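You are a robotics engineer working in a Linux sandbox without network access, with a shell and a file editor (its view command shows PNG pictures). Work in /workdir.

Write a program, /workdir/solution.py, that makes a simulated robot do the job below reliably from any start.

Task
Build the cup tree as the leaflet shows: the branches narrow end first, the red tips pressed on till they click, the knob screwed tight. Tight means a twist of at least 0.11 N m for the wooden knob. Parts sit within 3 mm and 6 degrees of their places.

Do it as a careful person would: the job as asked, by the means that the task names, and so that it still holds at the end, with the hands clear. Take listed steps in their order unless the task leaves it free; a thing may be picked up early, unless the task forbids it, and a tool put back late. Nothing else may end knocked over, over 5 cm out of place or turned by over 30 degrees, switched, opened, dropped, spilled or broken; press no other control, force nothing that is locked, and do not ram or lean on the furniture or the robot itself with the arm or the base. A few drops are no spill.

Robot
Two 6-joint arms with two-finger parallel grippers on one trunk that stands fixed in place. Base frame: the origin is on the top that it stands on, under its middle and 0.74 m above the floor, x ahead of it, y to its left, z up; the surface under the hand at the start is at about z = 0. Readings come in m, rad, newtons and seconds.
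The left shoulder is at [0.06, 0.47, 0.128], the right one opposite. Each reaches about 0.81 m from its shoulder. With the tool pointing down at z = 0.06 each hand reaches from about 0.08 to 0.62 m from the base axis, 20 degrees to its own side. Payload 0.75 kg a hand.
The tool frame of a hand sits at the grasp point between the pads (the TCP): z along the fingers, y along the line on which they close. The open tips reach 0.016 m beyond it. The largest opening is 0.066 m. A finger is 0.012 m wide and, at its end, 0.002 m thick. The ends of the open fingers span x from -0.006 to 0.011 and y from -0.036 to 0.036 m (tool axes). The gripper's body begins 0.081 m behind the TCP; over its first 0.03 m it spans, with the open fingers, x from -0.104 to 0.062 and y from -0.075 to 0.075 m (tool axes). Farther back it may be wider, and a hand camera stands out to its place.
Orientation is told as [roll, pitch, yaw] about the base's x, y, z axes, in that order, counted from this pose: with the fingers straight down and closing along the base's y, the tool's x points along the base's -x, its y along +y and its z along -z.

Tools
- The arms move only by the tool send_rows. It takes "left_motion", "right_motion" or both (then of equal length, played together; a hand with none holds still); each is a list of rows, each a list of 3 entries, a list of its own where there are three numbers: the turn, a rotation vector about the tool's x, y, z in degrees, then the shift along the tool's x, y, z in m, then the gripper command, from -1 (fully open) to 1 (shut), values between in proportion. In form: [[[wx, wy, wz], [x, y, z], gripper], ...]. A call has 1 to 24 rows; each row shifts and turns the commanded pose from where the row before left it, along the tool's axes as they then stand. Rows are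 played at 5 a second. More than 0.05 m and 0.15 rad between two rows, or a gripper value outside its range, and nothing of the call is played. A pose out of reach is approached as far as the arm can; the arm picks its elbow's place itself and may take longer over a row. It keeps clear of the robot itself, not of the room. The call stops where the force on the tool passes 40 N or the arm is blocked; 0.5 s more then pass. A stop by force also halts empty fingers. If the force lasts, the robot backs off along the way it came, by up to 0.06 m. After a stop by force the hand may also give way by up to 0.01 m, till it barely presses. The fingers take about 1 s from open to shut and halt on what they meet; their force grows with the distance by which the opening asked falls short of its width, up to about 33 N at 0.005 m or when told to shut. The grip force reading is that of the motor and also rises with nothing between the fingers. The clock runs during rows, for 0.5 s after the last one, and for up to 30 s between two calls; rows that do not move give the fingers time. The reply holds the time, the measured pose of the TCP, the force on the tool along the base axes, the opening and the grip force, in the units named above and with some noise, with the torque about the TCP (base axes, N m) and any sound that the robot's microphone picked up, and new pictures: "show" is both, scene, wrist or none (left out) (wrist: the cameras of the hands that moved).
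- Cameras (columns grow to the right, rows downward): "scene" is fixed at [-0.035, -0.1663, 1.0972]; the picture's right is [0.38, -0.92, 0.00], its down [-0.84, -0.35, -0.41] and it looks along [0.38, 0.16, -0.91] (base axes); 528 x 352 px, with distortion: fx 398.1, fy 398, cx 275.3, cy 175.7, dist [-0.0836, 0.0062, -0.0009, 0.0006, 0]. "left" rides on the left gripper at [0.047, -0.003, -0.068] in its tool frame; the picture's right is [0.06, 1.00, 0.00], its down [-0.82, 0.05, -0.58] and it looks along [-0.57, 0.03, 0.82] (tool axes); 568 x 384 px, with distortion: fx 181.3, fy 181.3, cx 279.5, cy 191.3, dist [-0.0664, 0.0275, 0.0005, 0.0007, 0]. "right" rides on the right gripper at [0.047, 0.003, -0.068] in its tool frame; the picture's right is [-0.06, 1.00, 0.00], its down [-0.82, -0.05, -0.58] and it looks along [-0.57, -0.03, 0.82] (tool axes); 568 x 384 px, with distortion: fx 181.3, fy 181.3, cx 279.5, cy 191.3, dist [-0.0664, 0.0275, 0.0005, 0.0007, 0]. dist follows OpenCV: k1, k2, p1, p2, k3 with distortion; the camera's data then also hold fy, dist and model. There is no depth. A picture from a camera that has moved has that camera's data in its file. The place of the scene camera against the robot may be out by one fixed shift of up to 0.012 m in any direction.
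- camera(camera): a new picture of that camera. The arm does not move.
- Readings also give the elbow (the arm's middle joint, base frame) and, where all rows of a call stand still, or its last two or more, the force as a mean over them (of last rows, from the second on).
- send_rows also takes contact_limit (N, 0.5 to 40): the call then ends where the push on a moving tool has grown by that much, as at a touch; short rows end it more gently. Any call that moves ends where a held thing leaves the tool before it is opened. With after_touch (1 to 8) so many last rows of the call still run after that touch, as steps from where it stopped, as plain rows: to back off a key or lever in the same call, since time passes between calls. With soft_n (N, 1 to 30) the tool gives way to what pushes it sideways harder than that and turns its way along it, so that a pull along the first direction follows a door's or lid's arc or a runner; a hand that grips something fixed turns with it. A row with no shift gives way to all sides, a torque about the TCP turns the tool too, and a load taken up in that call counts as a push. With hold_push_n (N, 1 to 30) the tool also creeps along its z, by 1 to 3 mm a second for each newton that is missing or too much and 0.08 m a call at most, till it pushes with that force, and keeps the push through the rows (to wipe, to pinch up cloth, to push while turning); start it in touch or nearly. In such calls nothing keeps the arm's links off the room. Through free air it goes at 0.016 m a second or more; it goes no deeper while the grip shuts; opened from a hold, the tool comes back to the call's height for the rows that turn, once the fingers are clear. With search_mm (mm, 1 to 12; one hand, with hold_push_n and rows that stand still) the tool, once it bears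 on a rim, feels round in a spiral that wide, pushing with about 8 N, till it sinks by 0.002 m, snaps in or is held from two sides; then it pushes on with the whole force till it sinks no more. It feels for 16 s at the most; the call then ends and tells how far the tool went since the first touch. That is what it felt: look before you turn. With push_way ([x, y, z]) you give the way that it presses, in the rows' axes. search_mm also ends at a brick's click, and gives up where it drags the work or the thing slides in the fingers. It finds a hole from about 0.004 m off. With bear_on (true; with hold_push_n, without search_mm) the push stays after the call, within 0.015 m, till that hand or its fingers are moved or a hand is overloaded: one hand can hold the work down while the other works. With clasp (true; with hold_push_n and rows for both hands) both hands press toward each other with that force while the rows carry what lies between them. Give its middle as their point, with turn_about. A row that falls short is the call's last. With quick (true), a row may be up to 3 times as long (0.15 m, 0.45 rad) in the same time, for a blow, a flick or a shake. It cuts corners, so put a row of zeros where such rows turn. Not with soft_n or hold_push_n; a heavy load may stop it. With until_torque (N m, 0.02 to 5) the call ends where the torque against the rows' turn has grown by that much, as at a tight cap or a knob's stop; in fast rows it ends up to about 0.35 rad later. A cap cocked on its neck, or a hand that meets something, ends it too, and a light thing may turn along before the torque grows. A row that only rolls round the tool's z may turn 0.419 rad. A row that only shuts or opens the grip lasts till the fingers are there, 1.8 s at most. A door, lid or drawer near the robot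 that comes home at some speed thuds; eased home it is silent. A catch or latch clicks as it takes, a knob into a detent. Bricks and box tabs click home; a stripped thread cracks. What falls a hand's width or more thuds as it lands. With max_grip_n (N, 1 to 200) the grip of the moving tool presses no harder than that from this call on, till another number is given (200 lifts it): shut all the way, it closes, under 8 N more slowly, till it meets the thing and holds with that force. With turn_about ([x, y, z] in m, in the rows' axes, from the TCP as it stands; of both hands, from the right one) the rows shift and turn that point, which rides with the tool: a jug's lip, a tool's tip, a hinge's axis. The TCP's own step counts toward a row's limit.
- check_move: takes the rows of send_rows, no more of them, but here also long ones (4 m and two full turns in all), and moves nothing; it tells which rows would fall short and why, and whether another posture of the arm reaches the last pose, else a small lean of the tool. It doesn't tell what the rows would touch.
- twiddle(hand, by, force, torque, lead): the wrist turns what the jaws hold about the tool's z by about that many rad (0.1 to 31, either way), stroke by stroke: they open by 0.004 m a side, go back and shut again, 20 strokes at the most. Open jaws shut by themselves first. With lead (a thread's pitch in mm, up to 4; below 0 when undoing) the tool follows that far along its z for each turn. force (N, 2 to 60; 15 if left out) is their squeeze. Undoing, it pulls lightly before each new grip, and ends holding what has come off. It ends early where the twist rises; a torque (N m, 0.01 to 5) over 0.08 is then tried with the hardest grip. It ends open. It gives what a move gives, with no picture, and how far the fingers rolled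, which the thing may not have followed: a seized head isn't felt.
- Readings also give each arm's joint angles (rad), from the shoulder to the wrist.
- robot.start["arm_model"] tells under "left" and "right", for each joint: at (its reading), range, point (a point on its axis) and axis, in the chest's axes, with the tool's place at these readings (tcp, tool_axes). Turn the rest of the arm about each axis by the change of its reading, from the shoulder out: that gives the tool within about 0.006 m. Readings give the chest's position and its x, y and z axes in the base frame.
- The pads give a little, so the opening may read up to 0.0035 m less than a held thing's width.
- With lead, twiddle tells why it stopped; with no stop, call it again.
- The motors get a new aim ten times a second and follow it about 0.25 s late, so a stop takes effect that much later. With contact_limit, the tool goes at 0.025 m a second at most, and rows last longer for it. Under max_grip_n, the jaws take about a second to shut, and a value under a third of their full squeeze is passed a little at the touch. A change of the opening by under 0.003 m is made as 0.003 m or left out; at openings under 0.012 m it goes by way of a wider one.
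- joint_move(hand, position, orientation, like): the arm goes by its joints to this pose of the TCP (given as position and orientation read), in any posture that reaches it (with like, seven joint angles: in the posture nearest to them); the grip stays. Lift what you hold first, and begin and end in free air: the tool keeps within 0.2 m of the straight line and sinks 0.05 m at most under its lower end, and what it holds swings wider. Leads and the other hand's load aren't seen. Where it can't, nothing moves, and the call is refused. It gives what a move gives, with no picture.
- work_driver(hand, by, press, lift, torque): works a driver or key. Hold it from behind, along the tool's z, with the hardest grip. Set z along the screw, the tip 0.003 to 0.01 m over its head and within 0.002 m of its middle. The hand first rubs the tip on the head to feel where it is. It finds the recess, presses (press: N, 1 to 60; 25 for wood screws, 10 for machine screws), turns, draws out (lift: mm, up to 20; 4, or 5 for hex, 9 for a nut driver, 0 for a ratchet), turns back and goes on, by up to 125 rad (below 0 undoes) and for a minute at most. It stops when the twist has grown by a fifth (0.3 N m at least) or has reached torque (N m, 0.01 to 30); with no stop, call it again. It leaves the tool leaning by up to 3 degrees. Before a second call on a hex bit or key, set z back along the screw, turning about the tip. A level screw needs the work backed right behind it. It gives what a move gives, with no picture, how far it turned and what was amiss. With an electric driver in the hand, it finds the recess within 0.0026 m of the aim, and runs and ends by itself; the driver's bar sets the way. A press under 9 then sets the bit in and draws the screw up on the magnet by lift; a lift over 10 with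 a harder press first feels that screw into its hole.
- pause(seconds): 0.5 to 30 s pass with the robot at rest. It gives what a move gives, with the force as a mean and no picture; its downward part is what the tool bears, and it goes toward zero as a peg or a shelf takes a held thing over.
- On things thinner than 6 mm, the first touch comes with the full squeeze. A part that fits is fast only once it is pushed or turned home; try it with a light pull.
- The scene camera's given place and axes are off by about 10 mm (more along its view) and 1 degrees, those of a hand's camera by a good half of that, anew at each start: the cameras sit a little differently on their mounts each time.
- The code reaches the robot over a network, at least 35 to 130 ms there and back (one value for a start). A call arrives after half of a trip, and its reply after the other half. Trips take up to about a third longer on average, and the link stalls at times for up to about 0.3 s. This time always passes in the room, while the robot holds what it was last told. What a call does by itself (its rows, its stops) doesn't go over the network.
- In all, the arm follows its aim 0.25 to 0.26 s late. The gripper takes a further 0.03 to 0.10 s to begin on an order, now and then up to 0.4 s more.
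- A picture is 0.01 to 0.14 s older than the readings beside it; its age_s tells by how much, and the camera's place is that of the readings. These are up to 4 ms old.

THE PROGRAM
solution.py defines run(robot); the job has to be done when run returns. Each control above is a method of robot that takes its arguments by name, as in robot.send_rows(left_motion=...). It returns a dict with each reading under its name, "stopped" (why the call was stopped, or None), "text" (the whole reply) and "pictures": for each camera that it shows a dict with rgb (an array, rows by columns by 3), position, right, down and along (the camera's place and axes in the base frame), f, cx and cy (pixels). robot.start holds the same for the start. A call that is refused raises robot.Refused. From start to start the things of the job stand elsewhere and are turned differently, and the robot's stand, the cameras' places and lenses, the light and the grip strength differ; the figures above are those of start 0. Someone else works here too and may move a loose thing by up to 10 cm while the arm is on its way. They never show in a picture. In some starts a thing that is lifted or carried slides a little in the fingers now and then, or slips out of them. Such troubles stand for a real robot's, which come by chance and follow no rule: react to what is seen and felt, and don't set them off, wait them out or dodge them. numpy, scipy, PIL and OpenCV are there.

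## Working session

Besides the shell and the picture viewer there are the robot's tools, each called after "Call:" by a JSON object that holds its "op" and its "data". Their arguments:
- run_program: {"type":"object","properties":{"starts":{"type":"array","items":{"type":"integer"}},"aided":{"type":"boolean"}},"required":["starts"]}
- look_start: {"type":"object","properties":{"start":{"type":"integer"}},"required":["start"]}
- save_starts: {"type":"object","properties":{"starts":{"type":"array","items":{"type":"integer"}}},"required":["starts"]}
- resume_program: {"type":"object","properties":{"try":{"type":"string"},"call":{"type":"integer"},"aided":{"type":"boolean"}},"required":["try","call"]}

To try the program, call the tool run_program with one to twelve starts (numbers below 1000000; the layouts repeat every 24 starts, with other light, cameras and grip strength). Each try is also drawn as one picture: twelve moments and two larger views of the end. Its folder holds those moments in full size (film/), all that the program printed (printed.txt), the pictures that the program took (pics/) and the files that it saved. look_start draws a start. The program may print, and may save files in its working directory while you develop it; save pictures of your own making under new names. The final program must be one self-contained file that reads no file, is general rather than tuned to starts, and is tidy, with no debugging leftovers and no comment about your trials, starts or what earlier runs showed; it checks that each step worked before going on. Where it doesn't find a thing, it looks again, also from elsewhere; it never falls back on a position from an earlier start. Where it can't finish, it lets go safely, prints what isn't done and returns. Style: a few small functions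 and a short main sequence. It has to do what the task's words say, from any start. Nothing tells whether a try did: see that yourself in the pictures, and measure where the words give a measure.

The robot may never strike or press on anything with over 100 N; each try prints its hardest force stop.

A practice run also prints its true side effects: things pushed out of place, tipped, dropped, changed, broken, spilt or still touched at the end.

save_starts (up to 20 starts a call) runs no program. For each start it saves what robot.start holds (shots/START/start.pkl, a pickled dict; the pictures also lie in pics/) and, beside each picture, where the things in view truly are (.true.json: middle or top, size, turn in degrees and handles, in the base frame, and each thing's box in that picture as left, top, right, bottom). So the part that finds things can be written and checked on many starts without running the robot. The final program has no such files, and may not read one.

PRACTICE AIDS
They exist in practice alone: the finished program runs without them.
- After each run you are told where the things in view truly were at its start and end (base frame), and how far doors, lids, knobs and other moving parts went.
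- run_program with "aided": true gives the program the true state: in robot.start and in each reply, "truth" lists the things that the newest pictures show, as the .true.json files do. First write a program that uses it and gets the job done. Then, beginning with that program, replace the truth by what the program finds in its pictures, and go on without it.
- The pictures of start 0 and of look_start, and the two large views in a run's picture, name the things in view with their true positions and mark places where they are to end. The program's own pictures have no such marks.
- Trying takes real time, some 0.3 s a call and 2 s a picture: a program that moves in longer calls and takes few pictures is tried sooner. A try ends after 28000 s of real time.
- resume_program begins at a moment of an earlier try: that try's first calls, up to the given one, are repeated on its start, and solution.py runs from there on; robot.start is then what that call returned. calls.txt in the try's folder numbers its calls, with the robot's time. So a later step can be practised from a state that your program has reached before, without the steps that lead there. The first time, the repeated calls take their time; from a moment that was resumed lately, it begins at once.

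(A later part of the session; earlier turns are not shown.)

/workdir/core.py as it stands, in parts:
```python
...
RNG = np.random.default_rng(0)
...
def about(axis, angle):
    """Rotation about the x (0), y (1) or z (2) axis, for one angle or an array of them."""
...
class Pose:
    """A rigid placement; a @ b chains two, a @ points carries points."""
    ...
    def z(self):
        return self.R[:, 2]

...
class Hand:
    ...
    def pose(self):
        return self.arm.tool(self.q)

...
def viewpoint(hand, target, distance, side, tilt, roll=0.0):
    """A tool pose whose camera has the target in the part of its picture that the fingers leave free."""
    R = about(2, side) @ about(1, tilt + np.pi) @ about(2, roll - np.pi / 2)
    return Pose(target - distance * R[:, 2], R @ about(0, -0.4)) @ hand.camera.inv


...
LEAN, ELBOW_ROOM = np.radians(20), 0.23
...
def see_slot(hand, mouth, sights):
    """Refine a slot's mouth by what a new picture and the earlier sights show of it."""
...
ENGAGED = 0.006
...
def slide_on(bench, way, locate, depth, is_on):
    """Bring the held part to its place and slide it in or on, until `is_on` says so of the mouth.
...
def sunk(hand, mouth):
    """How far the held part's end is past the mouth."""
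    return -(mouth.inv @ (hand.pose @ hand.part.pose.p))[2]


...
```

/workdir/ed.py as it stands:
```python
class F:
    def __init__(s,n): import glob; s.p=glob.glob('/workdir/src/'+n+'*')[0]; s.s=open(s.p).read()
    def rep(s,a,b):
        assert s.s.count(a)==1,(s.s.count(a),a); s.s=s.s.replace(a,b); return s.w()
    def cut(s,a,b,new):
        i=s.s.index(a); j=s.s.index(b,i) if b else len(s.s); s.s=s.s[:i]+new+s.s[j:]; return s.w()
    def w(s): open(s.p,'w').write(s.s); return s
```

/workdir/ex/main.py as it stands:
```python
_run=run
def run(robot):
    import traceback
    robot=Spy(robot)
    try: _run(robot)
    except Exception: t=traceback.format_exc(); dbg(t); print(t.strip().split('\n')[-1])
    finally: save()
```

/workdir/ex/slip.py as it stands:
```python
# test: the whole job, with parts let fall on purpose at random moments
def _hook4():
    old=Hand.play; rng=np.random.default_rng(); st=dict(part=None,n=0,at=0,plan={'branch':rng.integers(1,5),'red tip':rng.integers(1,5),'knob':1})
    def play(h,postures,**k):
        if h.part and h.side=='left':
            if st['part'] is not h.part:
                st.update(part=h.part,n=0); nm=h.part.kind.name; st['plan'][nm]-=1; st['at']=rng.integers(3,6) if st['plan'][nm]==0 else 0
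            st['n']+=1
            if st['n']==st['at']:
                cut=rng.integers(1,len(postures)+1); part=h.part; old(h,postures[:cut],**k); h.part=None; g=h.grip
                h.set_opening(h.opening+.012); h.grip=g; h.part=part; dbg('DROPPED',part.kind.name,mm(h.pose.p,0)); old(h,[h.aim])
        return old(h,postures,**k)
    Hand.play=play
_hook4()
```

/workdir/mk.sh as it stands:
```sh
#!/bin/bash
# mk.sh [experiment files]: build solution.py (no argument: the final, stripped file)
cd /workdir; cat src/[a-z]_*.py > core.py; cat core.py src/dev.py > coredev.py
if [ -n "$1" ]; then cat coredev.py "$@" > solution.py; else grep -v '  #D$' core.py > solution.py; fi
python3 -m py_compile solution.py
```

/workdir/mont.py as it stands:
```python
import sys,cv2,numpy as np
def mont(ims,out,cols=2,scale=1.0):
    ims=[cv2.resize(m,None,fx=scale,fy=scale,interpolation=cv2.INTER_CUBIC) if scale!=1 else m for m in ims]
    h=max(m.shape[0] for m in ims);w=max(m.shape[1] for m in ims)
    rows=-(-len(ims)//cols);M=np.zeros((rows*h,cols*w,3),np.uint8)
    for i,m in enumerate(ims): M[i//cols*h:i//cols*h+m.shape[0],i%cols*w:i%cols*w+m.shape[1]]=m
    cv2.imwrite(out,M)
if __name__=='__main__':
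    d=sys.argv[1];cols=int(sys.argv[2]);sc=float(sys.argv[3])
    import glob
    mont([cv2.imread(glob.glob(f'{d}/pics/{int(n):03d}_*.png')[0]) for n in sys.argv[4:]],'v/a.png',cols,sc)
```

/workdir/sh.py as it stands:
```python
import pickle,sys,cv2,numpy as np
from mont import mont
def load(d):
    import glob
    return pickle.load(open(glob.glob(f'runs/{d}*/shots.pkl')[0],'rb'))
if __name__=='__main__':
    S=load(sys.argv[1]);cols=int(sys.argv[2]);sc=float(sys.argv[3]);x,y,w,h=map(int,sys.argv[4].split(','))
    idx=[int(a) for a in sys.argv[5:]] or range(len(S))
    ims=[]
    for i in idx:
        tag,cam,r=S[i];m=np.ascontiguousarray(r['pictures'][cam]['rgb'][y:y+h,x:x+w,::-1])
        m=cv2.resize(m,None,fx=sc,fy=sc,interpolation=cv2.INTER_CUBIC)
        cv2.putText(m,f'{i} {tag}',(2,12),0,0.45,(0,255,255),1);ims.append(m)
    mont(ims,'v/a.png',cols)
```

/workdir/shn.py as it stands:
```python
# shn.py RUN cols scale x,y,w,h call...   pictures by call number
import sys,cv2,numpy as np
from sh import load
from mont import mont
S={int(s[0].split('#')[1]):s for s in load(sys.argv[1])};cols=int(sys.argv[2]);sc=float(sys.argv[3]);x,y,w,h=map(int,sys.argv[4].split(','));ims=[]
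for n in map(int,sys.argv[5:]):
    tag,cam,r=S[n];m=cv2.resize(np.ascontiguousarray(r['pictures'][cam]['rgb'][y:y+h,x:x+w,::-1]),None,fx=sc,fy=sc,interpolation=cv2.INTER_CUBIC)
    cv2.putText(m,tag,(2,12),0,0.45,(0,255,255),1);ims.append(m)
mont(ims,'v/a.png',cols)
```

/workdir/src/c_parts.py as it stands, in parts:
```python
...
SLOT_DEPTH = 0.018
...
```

```bash
cd /workdir && for s in 224 232 235 238 240 246; do echo == $s; grep "slot\|bring\| put " runs/056_start$s/dbg.txt | cut -c1-90 | head -12; done
```

```text
== 224
[201] bring left 90.0
[220] put [285.  470.    6.3] [1. 0. 0.] [-0.03  0.   -1.  ]
[248] bring left 54.0
[273] find slot 0.16 1 [-0.4  2.4  0. ]
[307] find slot 0.0 0 [0. 0. 0.]
[343] find slot 0.0 0 [0. 0. 0.]
[370] put [397.5 191.    6.3] [0.5  0.87 0.  ] [-0.27 -0.48 -0.83]
[397] bring left 90.0
[421] find slot 0.0 0 [0. 0. 0.]
[455] find slot 0.0 0 [0. 0. 0.]
[492] find slot 0.0 0 [0. 0. 0.]
[520] put [285.  470.    6.3] [1. 0. 0.] [-0.02  0.   -1.  ]
== 232
[192] bring left 90.0
[219] find slot 0.0 0 [0. 0. 0.]
[255] find slot 0.88 6 [1.2 0.1 0. ]
[257] slot 0.0 0 [0. 0. 0.]
[262] slot 0.0 0 [0. 0. 0.]
[567] bring left -180.0
[586] put [424.7 268.2   9.1] [-0.5  -0.87  0.  ] [ 0.14 -0.08 -0.99]
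[611] bring left 54.0
[630] put [420. 260.   0.] [0. 0. 1.] [-0.   -0.75 -0.67]
== 235
[188] bring left 61.0
[214] find slot 0.0 0 [0. 0. 0.]
[248] find slot 0.0 0 [0. 0. 0.]
[282] find slot 0.0 0 [0. 0. 0.]
[309] put [442.5 281.    6.3] [-0.5   0.87  0.  ] [ 0.24 -0.41 -0.88]
[336] bring left 54.0
[359] find slot 0.0 0 [0. 0. 0.]
[393] find slot 0.0 0 [0. 0. 0.]
[428] find slot 0.0 0 [0. 0. 0.]
[455] put [442.5 281.    6.3] [-0.5   0.87  0.  ] [-0.04 -0.72 -0.69]
[483] bring left -90.0
[501] put [442.5 281.    6.3] [-0.5   0.87  0.  ] [-0.02  0.03 -1.  ]
== 238
[212] bring left -90.0
[229] put [427.5 461.    6.3] [0.5  0.87 0.  ] [ 0.01  0.01 -1.  ]
[258] bring left 54.0
[284] find slot 0.0 0 [0. 0. 0.]
[318] find slot 0.0 0 [0. 0. 0.]
[352] find slot 0.86 3 [-1.1  3.5  0. ]
[354] slot 0.0 0 [0. 0. 0.]
[358] slot 0.66 2 [1.5 0.2 0. ]
[618] bring left 50.0
[632] put [120. 170.   0.] [0. 0. 1.] [ 0.74  0.13 -0.66]
[800] bring left 90.0
[821] put [290.5 290.    9.1] [1. 0. 0.] [ 0.01  0.   -1.  ]
== 240
[267] bring left 61.0
[293] find slot 0.0 0 [0. 0. 0.]
[326] find slot 0.0 0 [0. 0. 0.]
[359] find slot 0.0 0 [0. 0. 0.]
[385] put [135.   50.    6.3] [1. 0. 0.] [-0.48 -0.01 -0.88]
[413] bring left 54.0
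[440] find slot 0.0 0 [0. 0. 0.]
[473] find slot 0.0 0 [0. 0. 0.]
[506] find slot 0.0 0 [0. 0. 0.]
[532] put [135.   50.    6.3] [1. 0. 0.] [-0.64 -0.13 -0.75]
[562] bring left 61.0
[591] find slot 0.0 0 [0. 0. 0.]
== 246
[221] bring left 90.0
[247] find slot 0.0 0 [0. 0. 0.]
[284] find slot 0.0 0 [0. 0. 0.]
[321] find slot 0.0 0 [0. 0. 0.]
[350] put [127.5 161.    6.3] [0.5  0.87 0.  ] [ 0.01  0.01 -1.  ]
[375] bring left 61.0
[403] find slot 0.0 0 [0. 0. 0.]
[438] find slot 0.0 0 [0. 0. 0.]
[473] find slot 0.0 0 [0. 0. 0.]
[499] put [ 97.5 131.    6.3] [0.5  0.87 0.  ] [-0.24 -0.41 -0.88]
[531] bring left 90.0
[556] find slot 0.0 0 [0. 0. 0.]
```

```bash
cd /workdir && python3 - <<'E'
from sh import load
print([s[0] for s in load('056_start224') if 255<int(s[0].split('#')[1])<280], [s[0] for s in load('056_start224') if 405<int(s[0].split('#')[1])<425])
E
python3 shn.py 056_start224 3 0.8 0,0,568,384 269 271 273 417 419 421
```

```text
['#265', '#267', '#270', '#273'] ['#415', '#417', '#419', '#421']Traceback (most recent call last):
  File "/workdir/shn.py", line 7, in <module>
    tag,cam,r=S[n];m=cv2.resize(np.ascontiguousarray(r['pictures'][cam]['rgb'][y:y+h,x:x+w,::-1]),None,fx=sc,fy=sc,interpolation=cv2.INTER_CUBIC)
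              ~^^^
KeyError: 269
```

View /workdir/v/a.png

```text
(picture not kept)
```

```bash
cd /workdir && python3 shn.py 056_start224 3 0.7 0,0,568,384 267 270 273 417 419 421 && cp v/a.png v/a2.png
```

```text
(no output)
```

View /workdir/v/a2.png

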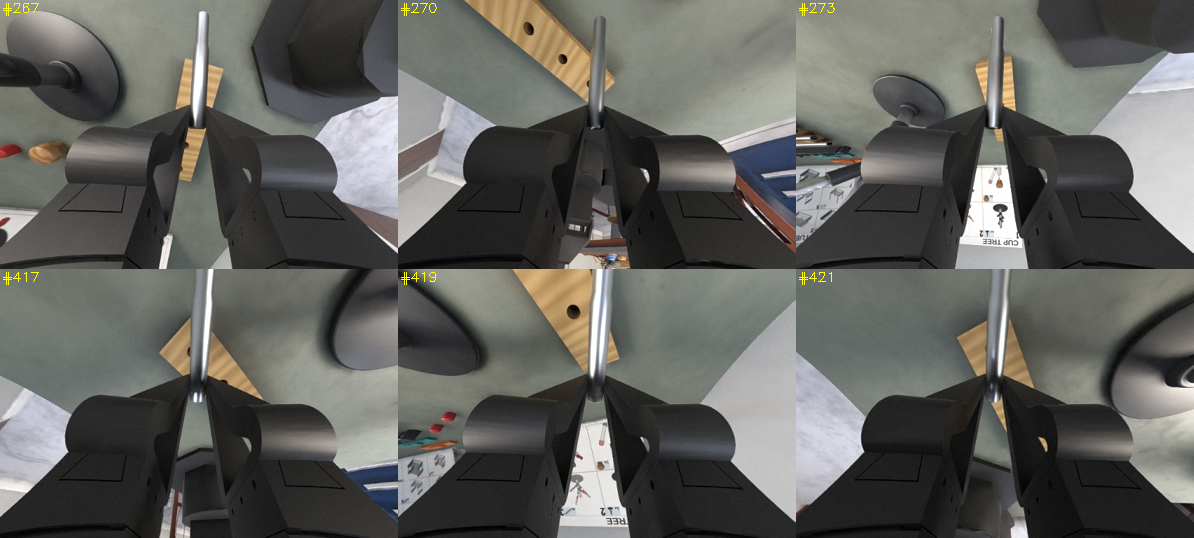

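```bash
cd /workdir && python3 - <<'E'
from ed import F
F('f_').rep('''def viewpoint(hand, target, distance, side, tilt, roll=0.0):
    """A tool pose whose camera has the target in the part of its picture that the fingers leave free."""
    R = about(2, side) @ about(1, tilt + np.pi) @ about(2, roll - np.pi / 2)
    return Pose(target - distance * R[:, 2], R @ about(0, -0.4)) @ hand.camera.inv''','''def viewpoint(hand, target, distance, side, tilt, roll):
    """A tool pose whose camera has the target where neither the fingers nor what they hold hide it."""
    R = about(2, side) @ about(1, tilt + np.pi) @ about(2, roll - np.pi / 2)
    aside = RNG.choice([-0.4, 0.4]) if hand.part else 0
    return Pose(target - distance * R[:, 2], R @ about(1, aside) @ about(0, -0.4)) @ hand.camera.inv''')
E
grep -n "viewpoint\|vantages" src/*.py; ./mk.sh ex/slip.py ex/main.py
```

```text
src/f_plan.py:81:def viewpoint(hand, target, distance, side, tilt, roll):
src/f_plan.py:88:def vantages(hand, space, target, distance, most_tilt=0.9):
src/f_plan.py:91:    postures = [hand.arm.joints(viewpoint(hand, target, *t)) for t in tries[np.argsort(tries[:, 2])]]
src/g_bench.py:69:    postures = vantages(hand, open_air(hand), point, distance)
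src/g_bench.py:80:        postures = vantages(hand, space, point, distance)
```

Call:
{"op": "run_program", "data": {"starts": [224,235,238,240,246]}}

```text
start 224: the program ran to its end; ended at 1892 s after 1011 calls; force stops 0; side effects: mt tip0 on the floor; picture: runs/057_start224/film.png
truly, at the start (base frame, m): cup tree stand middle [0.217, 0.146, 0.106], turned 65.0 degrees; steel branch middle [0.169, 0.311, 0.051], turned -82.0 degrees; steel branch middle [0.214, 0.317, 0.051], turned -82.0 degrees; steel branch middle [0.26, 0.324, 0.051], turned -82.0 degrees; steel branch middle [0.305, 0.33, 0.051], turned -82.0 degrees; red tip cap middle [0.382, -0.12, 0.01], turned 6.0 degrees; red tip cap middle [0.354, -0.024, 0.01], turned -163.0 degrees; red tip cap middle [0.492, 0.144, 0.01], turned 111.0 degrees; red tip cap middle [0.377, 0.049, 0.01], turned -28.0 degrees; wooden knob middle [0.35, 0.12, 0.018], turned 83.0 degrees; white rack base middle [0.325, -0.55, 0.02], turned -90.0 degrees; wooden branch holder middle [0.237, 0.32, 0.012], turned 8.0 degrees; long bright tube middle [0.291, -0.28, 0.022], turned -90.0 degrees; long bright tube middle [0.322, -0.28, 0.022], turned -90.0 degrees; long bright tube middle [0.26, -0.28, 0.022], turned -90.0 degrees; long bright tube middle [0.229, -0.28, 0.022], turned -90.0 degrees
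truly, at the end (base frame, m): cup tree stand middle [0.212, 0.151, 0.106], turned -25.0 degrees; steel branch middle [0.191, 0.106, 0.171], turned -7.0 degrees; steel branch middle [0.233, 0.196, 0.171], turned -7.0 degrees; steel branch middle [0.257, 0.13, 0.116], turned -84.0 degrees; steel branch middle [0.167, 0.172, 0.116], turned 104.0 degrees; red tip cap middle [0.178, 0.077, 0.2], turned 142.0 degrees; red tip cap middle [0.285, 0.116, 0.145], turned 101.0 degrees; red tip cap middle [0.138, 0.185, 0.145], turned -128.0 degrees; wooden knob middle [0.35, 0.12, 0.018], turned 83.0 degrees; white rack base middle [0.325, -0.55, 0.02], turned -90.0 degrees; wooden branch holder middle [0.236, 0.323, 0.012], turned 7.0 degrees; long bright tube middle [0.291, -0.28, 0.022], turned -90.0 degrees; long bright tube middle [0.322, -0.28, 0.022], turned -90.0 degrees; long bright tube middle [0.26, -0.28, 0.022], turned -90.0 degrees; long bright tube middle [0.229, -0.28, 0.022], turned -90.0 degrees; black side rail middle [0.38, -0.29, 0.017], turned 0.0 degrees
Trouble: the branch slipped out of the fingers
Trouble: the red tip slipped out of the fingers
Trouble: no loose red tip is to be seen
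Trouble: no loose red tip is to be seen
Trouble: no loose red tip is to be seen
Trouble: no loose red tip is to be seen
Trouble: no loose red tip is to be seen
Trouble: no loose red tip is to be seen
Trouble: no loose red tip is to be seen
Trouble: no loose red tip is to be seen
Trouble: no loose red tip is to be seen
Trouble: no loose red tip is to be seen
Trouble: no loose red tip is to be seen
Trouble: no loose red tip is to be seen
Trouble: no loose red tip is to be seen
Trouble: no loose red tip is to be seen
Not done: 1 of the red tips not pressed on, the knob not tight

start 235: the program ran to its end; ended at 1842 s after 971 calls; force stops 0; side effects: none; picture: runs/057_start235/film.png
truly, at the start (base frame, m): cup tree stand middle [0.249, 0.205, 0.106], turned 86.0 degrees; steel branch middle [0.184, 0.346, 0.051], turned -72.0 degrees; steel branch middle [0.228, 0.36, 0.051], turned -72.0 degrees; steel branch middle [0.272, 0.374, 0.051], turned -72.0 degrees; steel branch middle [0.316, 0.388, 0.051], turned -72.0 degrees; red tip cap middle [0.451, 0.092, 0.01], turned 166.0 degrees; red tip cap middle [0.203, 0.1, 0.01], turned 170.0 degrees; red tip cap middle [0.384, 0.201, 0.01], turned -152.0 degrees; red tip cap middle [0.298, -0.071, 0.01], turned 9.0 degrees; wooden knob middle [0.369, 0.102, 0.018], turned 21.0 degrees; white rack base middle [0.325, -0.5, 0.02], turned -90.0 degrees; wooden branch holder middle [0.25, 0.367, 0.012], turned 18.0 degrees; long bright tube middle [0.291, -0.23, 0.022], turned -90.0 degrees; long bright tube middle [0.322, -0.23, 0.022], turned -90.0 degrees; long bright tube middle [0.26, -0.23, 0.022], turned -90.0 degrees; long bright tube middle [0.229, -0.23, 0.022], turned -90.0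 degrees
truly, at the end (base frame, m): cup tree stand middle [0.246, 0.207, 0.106], turned 82.0 degrees; steel branch middle [0.196, 0.214, 0.171], turned 83.0 degrees; steel branch middle [0.239, 0.158, 0.116], turned 173.0 degrees; steel branch middle [0.253, 0.256, 0.116], turned 25.0 degrees; steel branch middle [0.295, 0.2, 0.171], turned -155.0 degrees; red tip cap middle [0.235, 0.127, 0.145], turned 148.0 degrees; red tip cap middle [0.326, 0.196, 0.2], turned 93.0 degrees; red tip cap middle [0.165, 0.218, 0.2], turned 139.0 degrees; red tip cap middle [0.258, 0.287, 0.145], turned 167.0 degrees; wooden knob middle [0.246, 0.207, 0.218], turned 156.0 degrees; white rack base middle [0.325, -0.5, 0.02], turned -90.0 degrees; wooden branch holder middle [0.246, 0.37, 0.012], turned 18.0 degrees; long bright tube middle [0.291, -0.23, 0.022], turned -90.0 degrees; long bright tube middle [0.322, -0.23, 0.022], turned -90.0 degrees; long bright tube middle [0.26, -0.23, 0.022], turned -90.0 degrees; long bright tube middle [0.229, -0.23, 0.022], turned -90.0 degrees
Trouble: the branch slipped out of the fingers
Trouble: the red tip slipped out of the fingers
Trouble: the knob slipped out of the fingers
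The cup tree is built.

start 238: the program ran to its end; ended at 2004 s after 1129 calls; force stops 0; side effects: none; picture: runs/057_start238/film.png
truly, at the start (base frame, m): cup tree stand middle [0.331, 0.221, 0.106], turned -4.0 degrees; steel branch middle [0.201, 0.381, 0.051], turned -76.0 degrees; steel branch middle [0.245, 0.392, 0.051], turned -76.0 degrees; steel branch middle [0.29, 0.404, 0.051], turned -76.0 degrees; steel branch middle [0.335, 0.415, 0.051], turned -76.0 degrees; red tip cap middle [0.176, 0.013, 0.01], turned -33.0 degrees; red tip cap middle [0.216, 0.182, 0.01], turned -27.0 degrees; red tip cap middle [0.463, 0.257, 0.01], turned 35.0 degrees; red tip cap middle [0.408, 0.041, 0.01], turned 159.0 degrees; wooden knob middle [0.333, 0.084, 0.018], turned -150.0 degrees; wooden branch holder middle [0.268, 0.398, 0.012], turned 14.0 degrees; white rack base middle [0.325, -0.45, 0.02], turned -90.0 degrees; leaflet middle [0.594, 0.186, 0.133], turned -92.0 degrees; black side rail middle [0.38, -0.71, 0.017], turned 0.0 degrees; leaflet middle [0.629, -0.45, 0.133], turned -90.0 degrees; wooden tube cradle middle [0.26, -0.72, 0.011], turned -90.0 degrees
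truly, at the end (base frame, m): cup tree stand middle [0.276, 0.213, 0.106], turned 143.0 degrees; steel branch middle [0.236, 0.244, 0.116], turned -131.0 degrees; steel branch middle [0.306, 0.253, 0.171], turned 129.0 degrees; steel branch middle [0.245, 0.174, 0.171], turned 160.0 degrees; steel branch middle [0.315, 0.183, 0.116], turned -114.0 degrees; red tip cap middle [0.212, 0.263, 0.145], turned -159.0 degrees; red tip cap middle [0.339, 0.164, 0.145], turned -111.0 degrees; red tip cap middle [0.227, 0.149, 0.2], turned -74.0 degrees; red tip cap middle [0.324, 0.278, 0.2], turned 130.0 degrees; wooden knob middle [0.276, 0.213, 0.218], turned 16.0 degrees; white rack base middle [0.325, -0.45, 0.02], turned -90.0 degrees; wooden branch holder middle [0.252, 0.399, 0.012], turned 14.0 degrees; black side rail middle [0.38, -0.71, 0.017], turned 0.0 degrees; leaflet middle [0.629, -0.45, 0.133], turned -90.0 degrees; wooden tube cradle middle [0.26, -0.72, 0.011], turned -90.0 degrees; long bright tube middle [0.291, -0.18, 0.022], turned -90.0 degrees
Trouble: the branch slipped out of the fingers
Trouble: the branch is not where it was
Trouble: the red tip slipped out of the fingers
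Trouble: the knob slipped out of the fingers
The cup tree is built.

start 240: the program ran to its end; ended at 2327 s after 1251 calls; force stops 1, the hardest at 42 N; side effects: none; picture: runs/057_start240/film.png
truly, at the start (base frame, m): cup tree stand middle [0.225, 0.172, 0.106], turned 104.0 degrees; steel branch middle [0.273, 0.353, 0.051], turned -75.0 degrees; steel branch middle [0.317, 0.364, 0.051], turned -75.0 degrees; steel branch middle [0.362, 0.376, 0.051], turned -75.0 degrees; steel branch middle [0.406, 0.387, 0.051], turned -75.0 degrees; red tip cap middle [0.368, 0.09, 0.01], turned -108.0 degrees; red tip cap middle [0.308, 0.031, 0.01], turned 145.0 degrees; red tip cap middle [0.056, 0.196, 0.01], turned -175.0 degrees; red tip cap middle [0.048, 0.132, 0.01], turned -134.0 degrees; wooden knob middle [0.386, 0.262, 0.018], turned 137.0 degrees; wooden branch holder middle [0.34, 0.37, 0.012], turned 15.0 degrees; white rack base middle [0.275, -0.5, 0.02], turned -90.0 degrees; leaflet middle [0.579, -0.5, 0.133], turned -90.0 degrees; leaflet middle [0.584, 0.253, 0.133], turned -90.0 degrees; long bright tube middle [0.272, -0.23, 0.022], turned -90.0 degrees; teal locking strip middle [0.382, -0.265, 0.007], turned 0.0 degrees
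truly, at the end (base frame, m): cup tree stand middle [0.226, 0.175, 0.106], turned -168.0 degrees; steel branch middle [0.275, 0.185, 0.116], turned -45.0 degrees; steel branch middle [0.215, 0.224, 0.171], turned -2.0 degrees; steel branch middle [0.177, 0.165, 0.116], turned 116.0 degrees; steel branch middle [0.237, 0.126, 0.171], turned -150.0 degrees; red tip cap middle [0.305, 0.192, 0.145], turned -169.0 degrees; red tip cap middle [0.244, 0.096, 0.2], turned -134.0 degrees; red tip cap middle [0.147, 0.158, 0.145], turned 98.0 degrees; red tip cap middle [0.208, 0.254, 0.2], turned 36.0 degrees; wooden knob middle [0.226, 0.175, 0.218], turned 33.0 degrees; white rack base middle [0.275, -0.5, 0.02], turned -90.0 degrees; wooden branch holder middle [0.336, 0.371, 0.012], turned 15.0 degrees; leaflet middle [0.579, -0.5, 0.133], turned -90.0 degrees; long bright tube middle [0.272, -0.23, 0.022], turned -90.0 degrees; teal locking strip middle [0.382, -0.265, 0.007], turned 0.0 degrees; black side rail middle [0.33, -0.24, 0.017], turned 0.0 degrees
Trouble: the branch slipped out of the fingers
Trouble: the red tip slipped out of the fingers
Trouble: the red tip is not on its branch
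Trouble: neither hand can get at the red tip
Trouble: the knob slipped out of the fingers
The cup tree is built.

start 246: the program ran to its end; ended at 1876 s after 1014 calls; force stops 0; side effects: none; picture: runs/057_start246/film.png
truly, at the start (base frame, m): cup tree stand middle [0.289, 0.037, 0.106], turned -94.0 degrees; steel branch middle [0.267, 0.289, 0.051], turned -91.0 degrees; steel branch middle [0.313, 0.289, 0.051], turned -91.0 degrees; steel branch middle [0.359, 0.288, 0.051], turned -91.0 degrees; steel branch middle [0.405, 0.287, 0.051], turned -91.0 degrees; red tip cap middle [0.347, 0.182, 0.01], turned 136.0 degrees; red tip cap middle [0.299, -0.104, 0.01], turned -26.0 degrees; red tip cap middle [0.398, 0.184, 0.01], turned -77.0 degrees; red tip cap middle [0.428, 0.08, 0.01], turned -123.0 degrees; wooden knob middle [0.476, -0.025, 0.018], turned 41.0 degrees; wooden branch holder middle [0.336, 0.288, 0.012], turned -1.0 degrees; leaflet middle [0.624, 0.248, 0.133], turned -86.0 degrees; long bright tube middle [0.291, -0.28, 0.022], turned -90.0 degrees; long bright tube middle [0.26, -0.28, 0.022], turned -90.0 degrees; long bright tube middle [0.322, -0.28, 0.022], turned -90.0 degrees; long bright tube middle [0.229, -0.28, 0.022], turned -90.0 degrees
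truly, at the end (base frame, m): cup tree stand middle [0.277, 0.048, 0.106], turned 129.0 degrees; steel branch middle [0.316, 0.079, 0.171], turned -22.0 degrees; steel branch middle [0.178, 0.451, 0.006], turned -23.0 degrees; steel branch middle [0.246, 0.087, 0.116], turned 69.0 degrees; steel branch middle [0.308, 0.009, 0.116], turned -130.0 degrees; red tip cap middle [0.372, 0.147, 0.01], turned 144.0 degrees; red tip cap middle [0.299, -0.104, 0.01], turned -26.0 degrees; red tip cap middle [0.226, 0.161, 0.009], turned -169.0 degrees; red tip cap middle [0.428, 0.08, 0.01], turned -123.0 degrees; wooden knob middle [0.476, -0.025, 0.018], turned 41.0 degrees; white rack base middle [0.325, -0.55, 0.02], turned -90.0 degrees; long bright tube middle [0.291, -0.28, 0.022], turned -90.0 degrees; long bright tube middle [0.322, -0.28, 0.022], turned -90.0 degrees; long bright tube middle [0.26, -0.28, 0.022], turned -90.0 degrees; long bright tube middle [0.229, -0.28, 0.022], turned -90.0 degrees; wooden branch holder middle [0.326, 0.293, 0.012], turned -2.0 degrees
Trouble: the branch slipped out of the fingers
Trouble: the branch does not go on
Trouble: the branch is not where it was
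Trouble: the fingers did not close on the branch
Trouble: the branch is not where it was
Trouble: neither hand can get at the branch
Trouble: neither hand can get at the branch
Trouble: neither hand can get at the branch
Trouble: no loose branch is to be seen
Trouble: no loose branch is to be seen
Trouble: neither hand can get at the branch
Trouble: no loose branch is to be seen
Trouble: no loose branch is to be seen
Trouble: neither hand can get at the branch
Trouble: no loose branch is to be seen
Trouble: no loose branch is to be seen
Not done: 1 of the branches not in, 4 of the red tips not pressed on, the knob not tight
```

```bash
cd /workdir && grep -v "feed\|colour" runs/057_start246/dbg.txt | sed -n '/DROPPED/,$p' | cut -c1-230 | head -120; for s in 224 235 238 240; do echo == $s; grep "slot" runs/057_start$s/dbg.txt | cut -c1-90 | head -6; done
```

```text
[59] DROPPED branch [302. 158. 170.]
[61] Trouble: the branch slipped out of the fingers
[88] locate 0.69 [292.8  53.7   0. ] 85.4
[88] tree [0.27, 0.18, 0.17, 0.16]
[88] branches [0.61, 0.58, 0.57, 0.34]
[88] bars [0.61]
[88] found [('bra', 0.412, 0.297), ('bra', 0.366, 0.298), ('bra', 0.274, 0.298), ('red', 0.357, 0.189), ('red', 0.408, 0.192), ('red', 0.313, -0.1), ('red', 0.44, 0.087), ('kno', 0.489, -0.016), ('bra', 0.3, 0.167)] [[0.54, 0.25]]
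[88] handy {0: 2.44}
[92] see branch 0.63 102 [-0.9 -0.5 -0.6]
[94] see branch 0.6 104 [ 1.3 -0.4 -0.2]
[96] reached [-0.3 -0.6  0.4] spin 340.0 3.05
[97] grip 0.0112
[100] hold 0.69 0.7 0.69 1 [30.1  0.  74.8] [0. 0. 0.] 21.2
[102] hold 0.74 0.74 0.72 2 [30.2  0.1 74.8] [0.1 0.  0. ] 21.2
[102] stand 0.73 270 [0.2 0.9 0.6] [-0.3  0.  -0.2]
[105] hold 0.79 0.79 0.74 3 [30.3  0.1 74.7] [ 0.1  0.  -0.2] 21.2
[105] stand 0.74 263 [-0.6  0.7  0.2] [-0.3  0.2  0.4]
[105] spot [0. 0. 0.]
[110] crept [-0.1  0.4  1.8]
[120] peck [ -1.5   0.9 -20.9]
[123] stand 0.69 315 [ 0.4 -0.2  0.4] [-0.3  0.1  0.2]
[123] branch 0 0.76 75 foot [ 0.   0.2 -0.2] end [-1.   1.5 89.8]
[123] yaws [0.  0.  3.9 4.3 2.4 2.4 2.4 4.4 4.7 4.9 4.9 4.9 2.4 2.4 6.  6.7 4.9 4.9 2.4 2.4 3.8 4.7 2.4 2.4]
[126] stand 0.65 404 [-0.7 -0.8  0.1] [-0.   0.2 -0.3]
[130] lifted 0.9 [ -6.2  11.4 -16.9] 0.0214 angle -135.0 shift [0. 0. 0.] [1.06 0.41 1.08 0.06 1.68 1.13]
[135] expect [289.9  55.2   0. ] -49.8
[136] locate 0.68 [288.4  54.5   0. ] -50.1
[136] handy {1: 2.44, 2: 2.43, 3: 1.85}
[140] see branch 0.67 102 [-2.5 -0.3 -1.3]
[142] see branch 0.61 104 [ 0.  -0.2 -0.3]
[143] reached [ 0.2 -0.5 -0.1] spin 330.0 3.04
[144] grip 0.0112
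[147] hold 0.72 0.75 0.75 1 [28.8 -0.3 73.9] [0. 0. 0.] 20.2
[150] hold 0.7 0.6 0.73 2 [28.9 -0.3 73.8] [-4.2 -0.1  2.1] 20.2
[150] stand 0.71 270 [ 0.4 -0.1  0.6] [-0.3 -0.2 -0.1]
[154] hold 0.7 0.7 0.72 3 [29.  -0.3 73.8] [0.2 0.  0. ] 20.3
[154] stand 0.69 282 [0.2 0.4 0.7] [-0.3 -0.1 -0.4]
[154] spot [0. 0. 0.]
[159] crept [-0.3 -0.3  2.5]
[169] peck [ -2.   -1.7 -20.7]
[172] stand 0.65 336 [-0.3 -0.5  0.3] [-0.3 -0.1  0.7]
[172] branch 2 0.7 75 foot [0.  0.3 0.7] end [-0.1 -1.  90.7]
[172] handy {1: 2.44, 3: 1.81}
[177] see branch 0.67 100 [-7.1  1.2 -1.2]
[179] see branch 0.65 104 [ 0.6 -0.3 -0.1]
[180] reached [-0.6 -0.1  0.1] spin 320.0 3.03
[181] grip 0.0112
[184] hold 0.7 0.74 0.74 1 [28.3 -0.3 74.2] [ 0.  0. -0.] 20.5
[186] hold 0.78 0.78 0.75 2 [28.5 -0.3 74. ] [ 0.3 -0.  -0.3] 20.6
[186] stand 0.75 337 [0.5 0.9 0.4] [-0.1  0.3  0.2]
[189] hold 0.82 0.81 0.78 3 [28.7 -0.4 73.8] [ 0.3 -0.  -0.3] 20.6
[189] stand 0.73 304 [ 0.1 -1.   0.4] [-0.   0.1 -0.4]
[189] spot [0. 0. 0.]
[193] crept [-0.5 -0.6  2.2]
[204] peck [ -1.2  -0.2 -21.1]
[207] stand 0.67 392 [0.2 0.1 0.4] [ 0.1 -0.1  0.1]
[207] branch 1 0.81 75 foot [0.2 0.1 0.5] end [-1.4  0.2 90.5]
[207] handy {3: 1.82}
[216] inspect branch 4 [80. 61.]
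[216] rests [304.2 212.    6.3] 82.7 90.0
[216] bring left 90.0
[221] see branch 0.73 65 [1.4 0.7 0.4]
[223] see branch 0.67 58 [-2.5 -0.1 -0.3]
[229] reached [-0.1 -0.2 -0.5] spin 0.0 2.24
[230] grip 0.0112
[233] hold 0.59 0.7 0.7 1 [77.1 -0.9 30. ] [ 0.1  0.1 -0.6] 79.1
[239] find slot 0.79 48 [-10.1   4.9   0. ]
[242] hold 0.55 0.59 0.61 2 [76.5 -0.7 31.1] [ 4.9  0.3 -2.7] 78.8
[242] slot 0.0 0 [0. 0. 0.]
[244] hold 0.58 0.61 0.6 3 [76.  -0.5 31.9] [ 5.   0.2 -4.2] 78.7
[244] slot 0.0 0 [0. 0. 0.]
[244] spot [0. 0. 0.]
[248] crept [-0.1  0.3  3. ]
[251] peck [ 2.1 -0.8  1.5]
[252] spot [-0.5  0.2  0. ]
[257] crept [-0.  -0.3  2.8]
[260] peck [ 2.3 -1.   1.3]
[261] spot [-1.   0.2  0. ]
[265] crept [-0.   0.   2.1]
[268] peck [2.4 0.3 0.7]
[270] hold 0.55 0.61 0.56 4 [75.4 -0.2 32.8] [ 6.   0.6 -5.5] 78.6
[270] slot 0.0 0 [0. 0. 0.]
[272] hold 0.56 0.62 0.54 5 [74.9 -0.1 33.2] [  6.8   0.6 -10.1] 78.8
[272] slot 0.0 0 [0. 0. 0.]
[272] spot [-1.2 -1.   0. ]
[276] crept [ 0.1 -0.1  2.3]
[279] peck [2.5 0.3 0.6]
[280] spot [-1.   1.5  0. ]
[284] crept [-0.6  0.3  2.1]
[287] peck [ 1.7 -0.2  0.3]
[288] spot [-1.2 -1.5  0. ]
[292] crept [-0.7  0.2  2. ]
[296] peck [ 3.  -0.2 -0.6]
[298] hold 0.57 0.62 0.55 6 [75. -0. 33.] [ 6.6  0.2 -2.2] 79.1
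[298] slot 0.0 0 [0. 0. 0.]
[300] hold 0.53 0.64 0.64 1 [76.7  0.4 19.6] [ 0.1 -0.1  0. ] 88.5
[300] slot 0.0 0 [0. 0. 0.]
[300] spot [-2.   0.5  0. ]
[304] crept [ 0.6 -0.   2.9]
[306] peck [ 1.3 -0.   2.5]
[307] spot [-1.  -2.2  0. ]
[311] crept [ 0.1 -0.4  2.8]
[313] peck [ 1.2 -0.1  2.5]
[314] spot [-0.8  2.5  0. ]
[318] crept [ 0.1 -0.4  2.3]
[320] peck [1.5 0.1 2.4]
[322] hold 0.58 0.6 0.6 2 [76.9  0.5 18.8] [-0.1  0.1 -1.5] 88.9
[322] slot 0.0 0 [0. 0. 0.]
[324] hold 0.58 0.59 0.6 3 [77.   0.5 18.4] [ 0.2  0.  -2.2] 89.2
[324] slot 0.0 0 [0. 0. 0.]
[324] spot [-2.8 -0.2  0. ]
[328] crept [-0.1 -0.4  2.5]
[330] peck [ 1.  -1.   2.1]
[331] spot [-2.2  1.8  0. ]
[336] crept [-0.3  0.   1.6]
[339] peck [ 2.1 -0.1  1.7]
[340] spot [2.8 1.8 0. ]
[344] crept [-0.7  0.1  2.8]
[347] peck [ 1.9 -0.4  0.6]
[349] Trouble: the branch does not go on
== 224
[237] find slot 0.7 48 [-2.3 -1.   0. ]
[239] slot 0.0 0 [0. 0. 0.]
[241] slot 0.88 9 [ 0.4 -1.8  0. ]
== 235
[223] find slot 0.68 48 [-2.4  2.2  0. ]
[226] slot 0.0 0 [0. 0. 0.]
[228] slot 0.9 11 [-1.9 -0.7  0. ]
== 238
[176] find slot 0.71 48 [-2.   2.5  0. ]
[178] slot 0.0 0 [0. 0. 0.]
[180] slot 0.0 0 [0. 0. 0.]
[234] find slot 0.8 48 [-0.4 -3.1  0. ]
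[236] slot 0.0 0 [0. 0. 0.]
[239] slot 0.0 0 [0. 0. 0.]
== 240
[220] find slot 0.79 48 [-1.9  0.6  0. ]
[222] slot 0.0 0 [0. 0. 0.]
[224] slot 0.0 0 [0. 0. 0.]
```

```bash
cd /workdir && grep -v "feed\|colour\|spot\|crept\|peck\| hold \| slot" runs/057_start246/dbg.txt | sed -n '/does not go on/,$p' | cut -c1-230 | head -60
```

```text
[349] Trouble: the branch does not go on
[377] locate 0.61 [289.4  54.7   0. ] -50.0
[377] tree [0.6, 0.58, 0.65, 0.17]
[377] branches [0.35, 0.32, 0.29, 0.17]
[377] found [('red', 0.357, 0.191), ('red', 0.408, 0.194), ('red', 0.439, 0.089), ('red', 0.313, -0.098), ('kno', 0.487, -0.015)] [[0.54, 0.25]]
[377] handy {3: 1.84}
[463] see branch 0.43 102 [ 5.9 19.2 -0.7]
[465] see branch 0.37 86 [10.8  9.  -1. ]
[465] Trouble: the branch is not where it was
[494] locate 0.69 [289.   54.1   0. ] -49.9
[494] tree [0.67, 0.66, 0.72, 0.17]
[494] branches [0.29, 0.29, 0.28, 0.24]
[494] bars [0.62]
[494] found [('red', 0.408, 0.192), ('red', 0.384, 0.157), ('red', 0.44, 0.087), ('red', 0.314, -0.099), ('kno', 0.489, -0.016), ('bra', 0.332, 0.129)] [[0.54, 0.25]]
[494] handy {3: 1.81}
[502] inspect branch 4 [77. 66.]
[502] rests [363.8 158.6   6.3] 41.0 90.0
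[502] bring left 54.0
[507] see branch 0.71 57 [14.5 11.1 -0.2]
[509] see branch 0.66 55 [-2.  -1.2 -0.2]
[517] reached [ 0.4 -0.4  1.2] spin 0.0 1.9
[518] grip 0.0164
[518] Trouble: the fingers did not close on the branch
[548] locate 0.69 [289.1  53.8   0. ] -49.9
[548] tree [0.65, 0.65, 0.74, 0.2]
[548] branches [0.31, 0.25, 0.25, 0.21]
[548] bars [0.56, 0.19]
[548] found [('red', 0.407, 0.194), ('red', 0.385, 0.157), ('red', 0.44, 0.088), ('red', 0.314, -0.1), ('kno', 0.49, -0.016), ('bra', 0.331, 0.129)] [[0.54, 0.25]]
[556] branches [0.3, 0.27, 0.26, 0.23]
[556] bars [0.53]
[556] found [('red', 0.407, 0.194), ('red', 0.385, 0.157), ('red', 0.44, 0.088), ('red', 0.314, -0.099), ('kno', 0.489, -0.016), ('bra', 0.33, 0.13)] [[0.54, 0.25]]
[556] handy {3: 1.8}
[565] inspect branch 4 [119.  85.]
[565] rests [362.9 157.8   6.3] 40.9 90.0
[565] bring left -37.0
[569] see branch 0.63 66 [-2.5 -0.8 -1.2]
[571] see branch 0.75 45 [ 1.8 -2.1  0.3]
[579] reached [0.9 0.1 1.7] spin 180.0 1.73
[580] grip 0.0115
[608]    NOTE send_rows ['heard: thud']
[613] see branch 0.43 102 [ 4.9 19.1 -0.8]
[615] see branch 0.33 104 [3.7 2.2 1. ]
[615] Trouble: the branch is not where it was
[645] locate 0.7 [289.1  53.8   0. ] -50.0
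[645] tree [0.67, 0.67, 0.74, 0.28]
[645] branches [0.34, 0.32, 0.26, 0.24]
[645] bars [0.72]
[645] found [('red', 0.235, 0.164), ('red', 0.383, 0.155), ('red', 0.44, 0.088), ('red', 0.314, -0.1), ('kno', 0.489, -0.016), ('bra', 0.167, 0.419)] [[0.54, 0.25]]
[645] handy {3: 1.81}
[654] inspect branch 3 [61. 52.]
[654] rests [183.7 455.9   6.3] 68.3 90.0
[654] Trouble: neither hand can get at the branch
[682] locate 0.69 [289.1  54.    0. ] -50.1
[682] tree [0.62, 0.69, 0.72, 0.26]
[682] branches [0.3, 0.29, 0.29, 0.27]
[682] bars [0.47]
[682] found [('red', 0.235, 0.164), ('red', 0.383, 0.154), ('red', 0.44, 0.088), ('red', 0.313, -0.099), ('kno', 0.489, -0.016), ('bra', 0.173, 0.436)] [[0.54, 0.25]]
[682] handy {3: 1.83}
[691] inspect branch 3 [23. 21.]
[691] rests [186.5 454.7   6.3] 67.4 90.0
```

View /workdir/runs/057_start246/film.png

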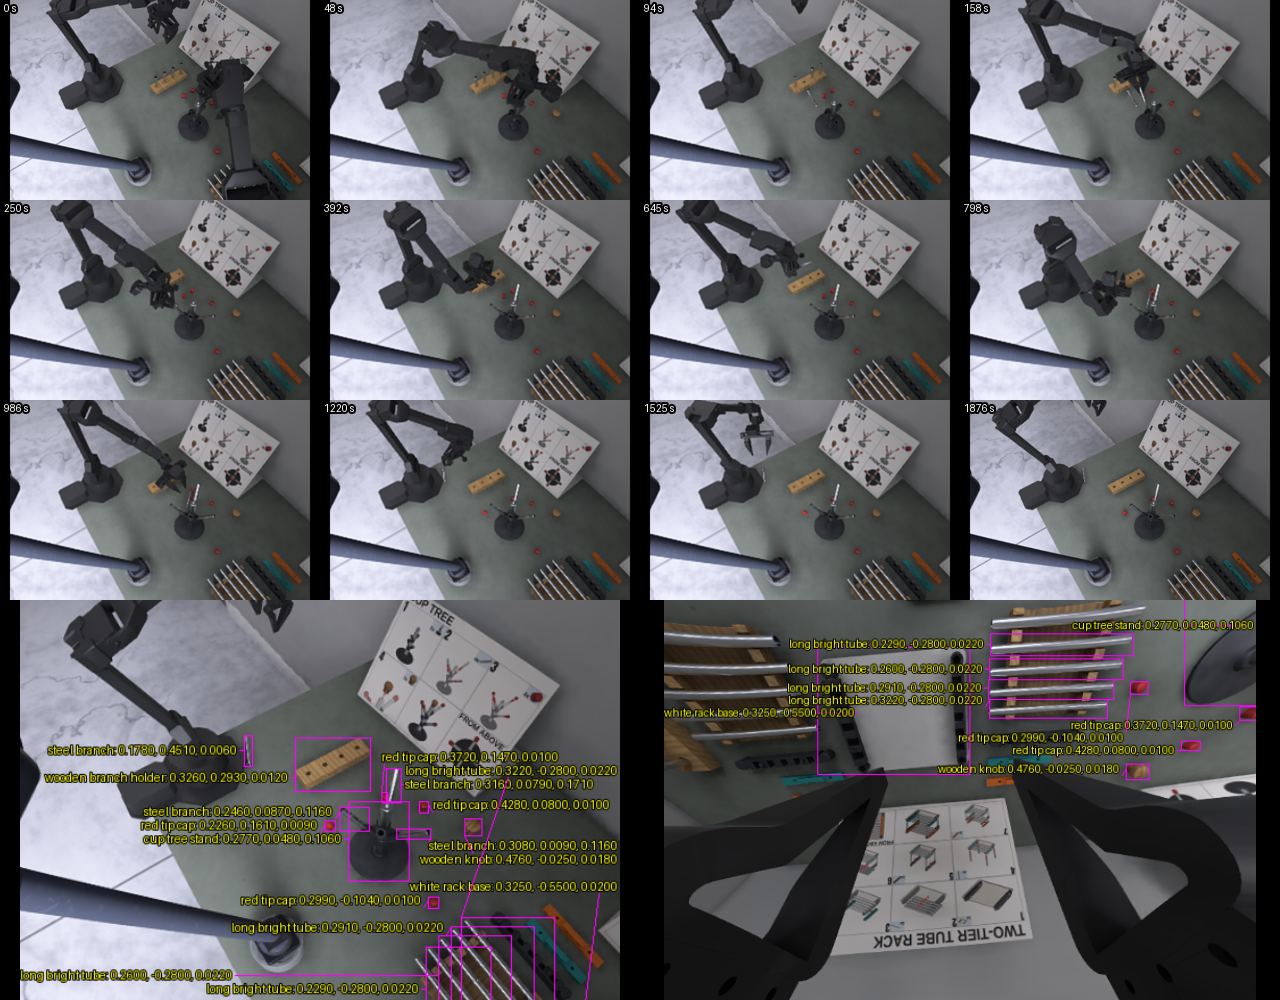

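```bash
cd /workdir && awk -F'[][]' '$2>=377 && $2<=463' runs/057_start246/dbg.txt | grep -v "colour\|found\|crept\|feed" | cut -c1-150 | head -50; echo ...; awk -F'[][]' '$2>=579 && $2<=613' runs/057_start246/dbg.txt | grep -v "colour\|found" | cut -c1-150
```

```text
[377] locate 0.61 [289.4  54.7   0. ] -50.0
[377] tree [0.6, 0.58, 0.65, 0.17]
[377] branches [0.35, 0.32, 0.29, 0.17]
[377] handy {3: 1.84}
[385] find slot 0.84 48 [ 2.1 -2.2  0. ]
[387] hold 0.5 0.56 0.58 4 [77.4  0.5 18.1] [0.4 0.5 0.7] 89.2
[387] slot 0.0 0 [0. 0. 0.]
[389] hold 0.51 0.5 0.56 5 [77.6  0.5 17.4] [-2.3  0.9  5.1] 89.6
[389] slot 0.0 0 [0. 0. 0.]
[389] spot [0. 0. 0.]
[395] peck [ 0.7 -0.8  0.7]
[396] spot [-0.8  0.8  0. ]
[403] peck [0.9 0.1 0.7]
[404] spot [-1.5 -0.8  0. ]
[411] peck [1.  0.7 0.6]
[413] hold 0.54 0.52 0.56 6 [77.9  0.5 17.3] [-4.4 -0.2 23.7] 89.4
[413] slot 0.0 0 [0. 0. 0.]
[415] hold 0.55 0.54 0.55 7 [78.1  0.5 17.4] [-5.  -0.2 23.8] 89.2
[415] slot 0.0 0 [0. 0. 0.]
[415] spot [2.  0.8 0. ]
[423] peck [ 0.6  0.1 -0.5]
[424] spot [-0.5 -2.   0. ]
[432] peck [ 1.5 -0.4 -0.7]
[433] spot [-1.8  1.5  0. ]
[441] peck [ 1.   0.9 -1.4]
[443] hold 0.49 0.63 0.63 1 [70.3 -0.2 35.6] [ 0.6 -0.  -0.4] 83.4
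[443] slot 0.0 0 [0. 0. 0.]
[445] hold 0.6 0.59 0.59 2 [69.6 -0.  36.5] [-2.1  0.2  0.3] 83.3
[445] slot 0.0 0 [0. 0. 0.]
[445] spot [-2.2 -0.8  0. ]
[457] peck [  0.   -0.5 -18.5]
[463] see branch 0.43 102 [ 5.9 19.2 -0.7]
...
[579]   feed 6.0 2.3  [ 0.2  1.9 -2.1]
[579] reached [0.9 0.1 1.7] spin 180.0 1.73
[580] grip 0.0115
[583] hold 0.26 0.67 0.68 1 [-55.9  -0.4  68.5] [0.1 0.1 0. ] -41.4
[590] find slot 0.81 48 [-0.6  1.1  0. ]
[592] hold 0.59 0.37 0.64 2 [-55.9   0.1  69.6] [-5.1 -0.6 -3.9] -40.9
[592] slot 0.91 4 [ 0.7 -0.1  0. ]
[594] hold 0.67 0.45 0.63 3 [-56.    0.2  70.2] [-0.2 -0.1  1.2] -40.7
[594] slot 0.91 4 [ 0.7 -0.1  0. ]
[594] spot [0. 0. 0.]
[599] crept [-0.4  0.5  2.4]
[600]   feed 2.0 1.8 [ 0.7 -0.2 -1.8] [0.2 0.9 1.4]
[601]   feed 4.0 2.8 [ 0.9 -0.3 -2.8] [-1.3  1.2  2.2]
[602]   feed 6.0 4.9 [ 0.8  0.3 -4.9] [-4.4 -2.6 -2.3]
[603]   feed 8.0 7.6 [-0.1  0.  -7.6] [-0.5 -0.1 -0. ]
[604]   feed 10.0 9.9 [ 0.3 -0.2 -9.9] [-2.7 -0.3  1.2]
[605]   feed 12.9 10.3 [  0.9  -0.8 -10.3] [-1.8 -2.2 -6.5]
[606]   feed 14.9 10.0 [  1.   -1.5 -10. ] [ 1.3 -0.8 -6. ]
[607]   feed 16.9 10.4 [  0.8  -2.  -10.4] [ 6.1  0.5 -8.8]
[607] peck [ 1.2 -1.8 -7.9]
[608]    NOTE send_rows ['heard: thud']
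[613] see branch 0.43 102 [ 4.9 19.1 -0.8]
```

```bash
cd /workdir && python3 - <<'E'
from ed import F
F('h_').rep('''    """Stand the held branch in an empty slot of the holder, or else lay it on the table."""
    hand, sights = bench.hand, []''','''    """Stand the held branch in an empty slot of the holder. If the camera doesn't show its lower end,
    or that has failed too often, lay it on the table."""
    hand, sights = bench.hand, []
    lean = np.arctan2(-hand.part.pose.z[0], -hand.part.pose.z[2])''').rep('''    if not ways or hand.part.balks > 2:''','''    if not ways or not 0 < lean < MOST_LEAN or hand.part.balks > 2:''').rep('''    slide_on(bench, way, lambda: see_slot(hand, mouth, sights), SLOT_DEPTH, lambda mouth: sunk(hand, mouth) > ENGAGED)''','''    slide_on(bench, way, lambda: see_slot(hand, mouth, sights), SLOT_DEPTH,
             lambda mouth: sunk(hand, mouth) > 2 * ENGAGED)''').rep('LEAN, ELBOW_ROOM = np.radians(20), 0.23','LEAN, MOST_LEAN, ELBOW_ROOM = np.radians(20), np.radians(66), 0.23').rep('abs(tilt - lean) < 1.15','abs(tilt - lean) < MOST_LEAN')
E
./mk.sh ex/slip.py ex/main.py; grep -h "peck" runs/057_start2{24,35,38,40}/dbg.txt | awk '{print}' | sed -n 1,60p | tr '\n' ' ' | cut -c1-1800
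```

```text
[60] peck [ -1.2   0.1 -21.3] [100] peck [ -1.7   0.  -21.6] [141] peck [ -0.1  -3.2 -20.6] [255] peck [  0.5  -0.9 -17.5] [295] peck [ -1.4   0.  -20.7] [335] peck [ -1.4   0.1 -11.4] [386] peck [ -1.4  -0.9 -11.5] [455] peck [-0.5 -1.4  0.8] [470] peck [  0.7  -2.1 -10.5] [106] peck [ -0.1   1.3 -20.7] [147] peck [ -0.5   0.6 -21.2] [183] peck [ -0.5  -0.2 -20.9] [234] peck [-0.1 -1.6  2.6] [241] peck [ 0.  -0.4  2.3] [257] peck [ -1.6  -2.1 -15.7] [299] peck [ -2.7  -0.7 -19.9] [330] peck [ -0.9   0.2 -10.7] [378] peck [  0.    2.  -11.3] [582] peck [ -0.8  -1.6 -10.1] [723] peck [-0.4 -1.7 -1.5] [734] peck [ 0.  -3.6 -1.5] [743] peck [ 0.9 -2.1 -1.3] [757] peck [ 0.7 -1.6 -1.5] [767] peck [ 0.5 -1.7 -1.8] [778] peck [ 1.6 -1.5 -1.6] [790] peck [ 0.1 -2.   0.1] [802] peck [  1.5  -2.2 -10.2] [62] peck [ -1.   -1.8 -22. ] [104] peck [ -1.1   1.  -20.5] [194] peck [  0.7  -2.5 -12.7] [251] peck [  1.2  -0.  -17. ] [394] peck [-0.1 -0.2  0.9] [411] peck [ -1.2  -0.6 -16.8] [442] peck [ -0.8  -1.6 -20.8] [494] peck [ -0.7   0.5 -21. ] [527] peck [ -1.3   0.5 -10.1] [649] peck [-1.7  0.7 -0.2] [661] peck [-1.8  1.1 -0.9] [670] peck [-2.1 -0.5 -0.2] [689] peck [ -2.5   0.5 -10.1] [753] peck [ 3.5 -2.2  0.3] [767] peck [  3.5  -2.5 -10.7] [936] peck [  0.2  -0.2 -11.1] [60] peck [ -3.6   2.6 -21.3] [97] peck [ -1.8  -0.5 -21.5] [136] peck [ -2.2  -0.5 -21.9] [240] peck [  0.6  -1.4 -16.3] [275] peck [ -3.8  -1.4 -22.6] [351] peck [ 1.7  2.9 -5.1] [365] peck [ 0.1  1.7 -3.4] [382] peck [ -3.1   1.4 -13.3] [448] peck [  1.1   2.7 -10.8] [499] peck [  0.1  -0.3 -10.5] [781] peck [ -0.7  -1.5 -10.1] [959] peck [  0.4  -0.1 -12.1] [1137] peck [-1.1 -1.4 -4.6] 
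```

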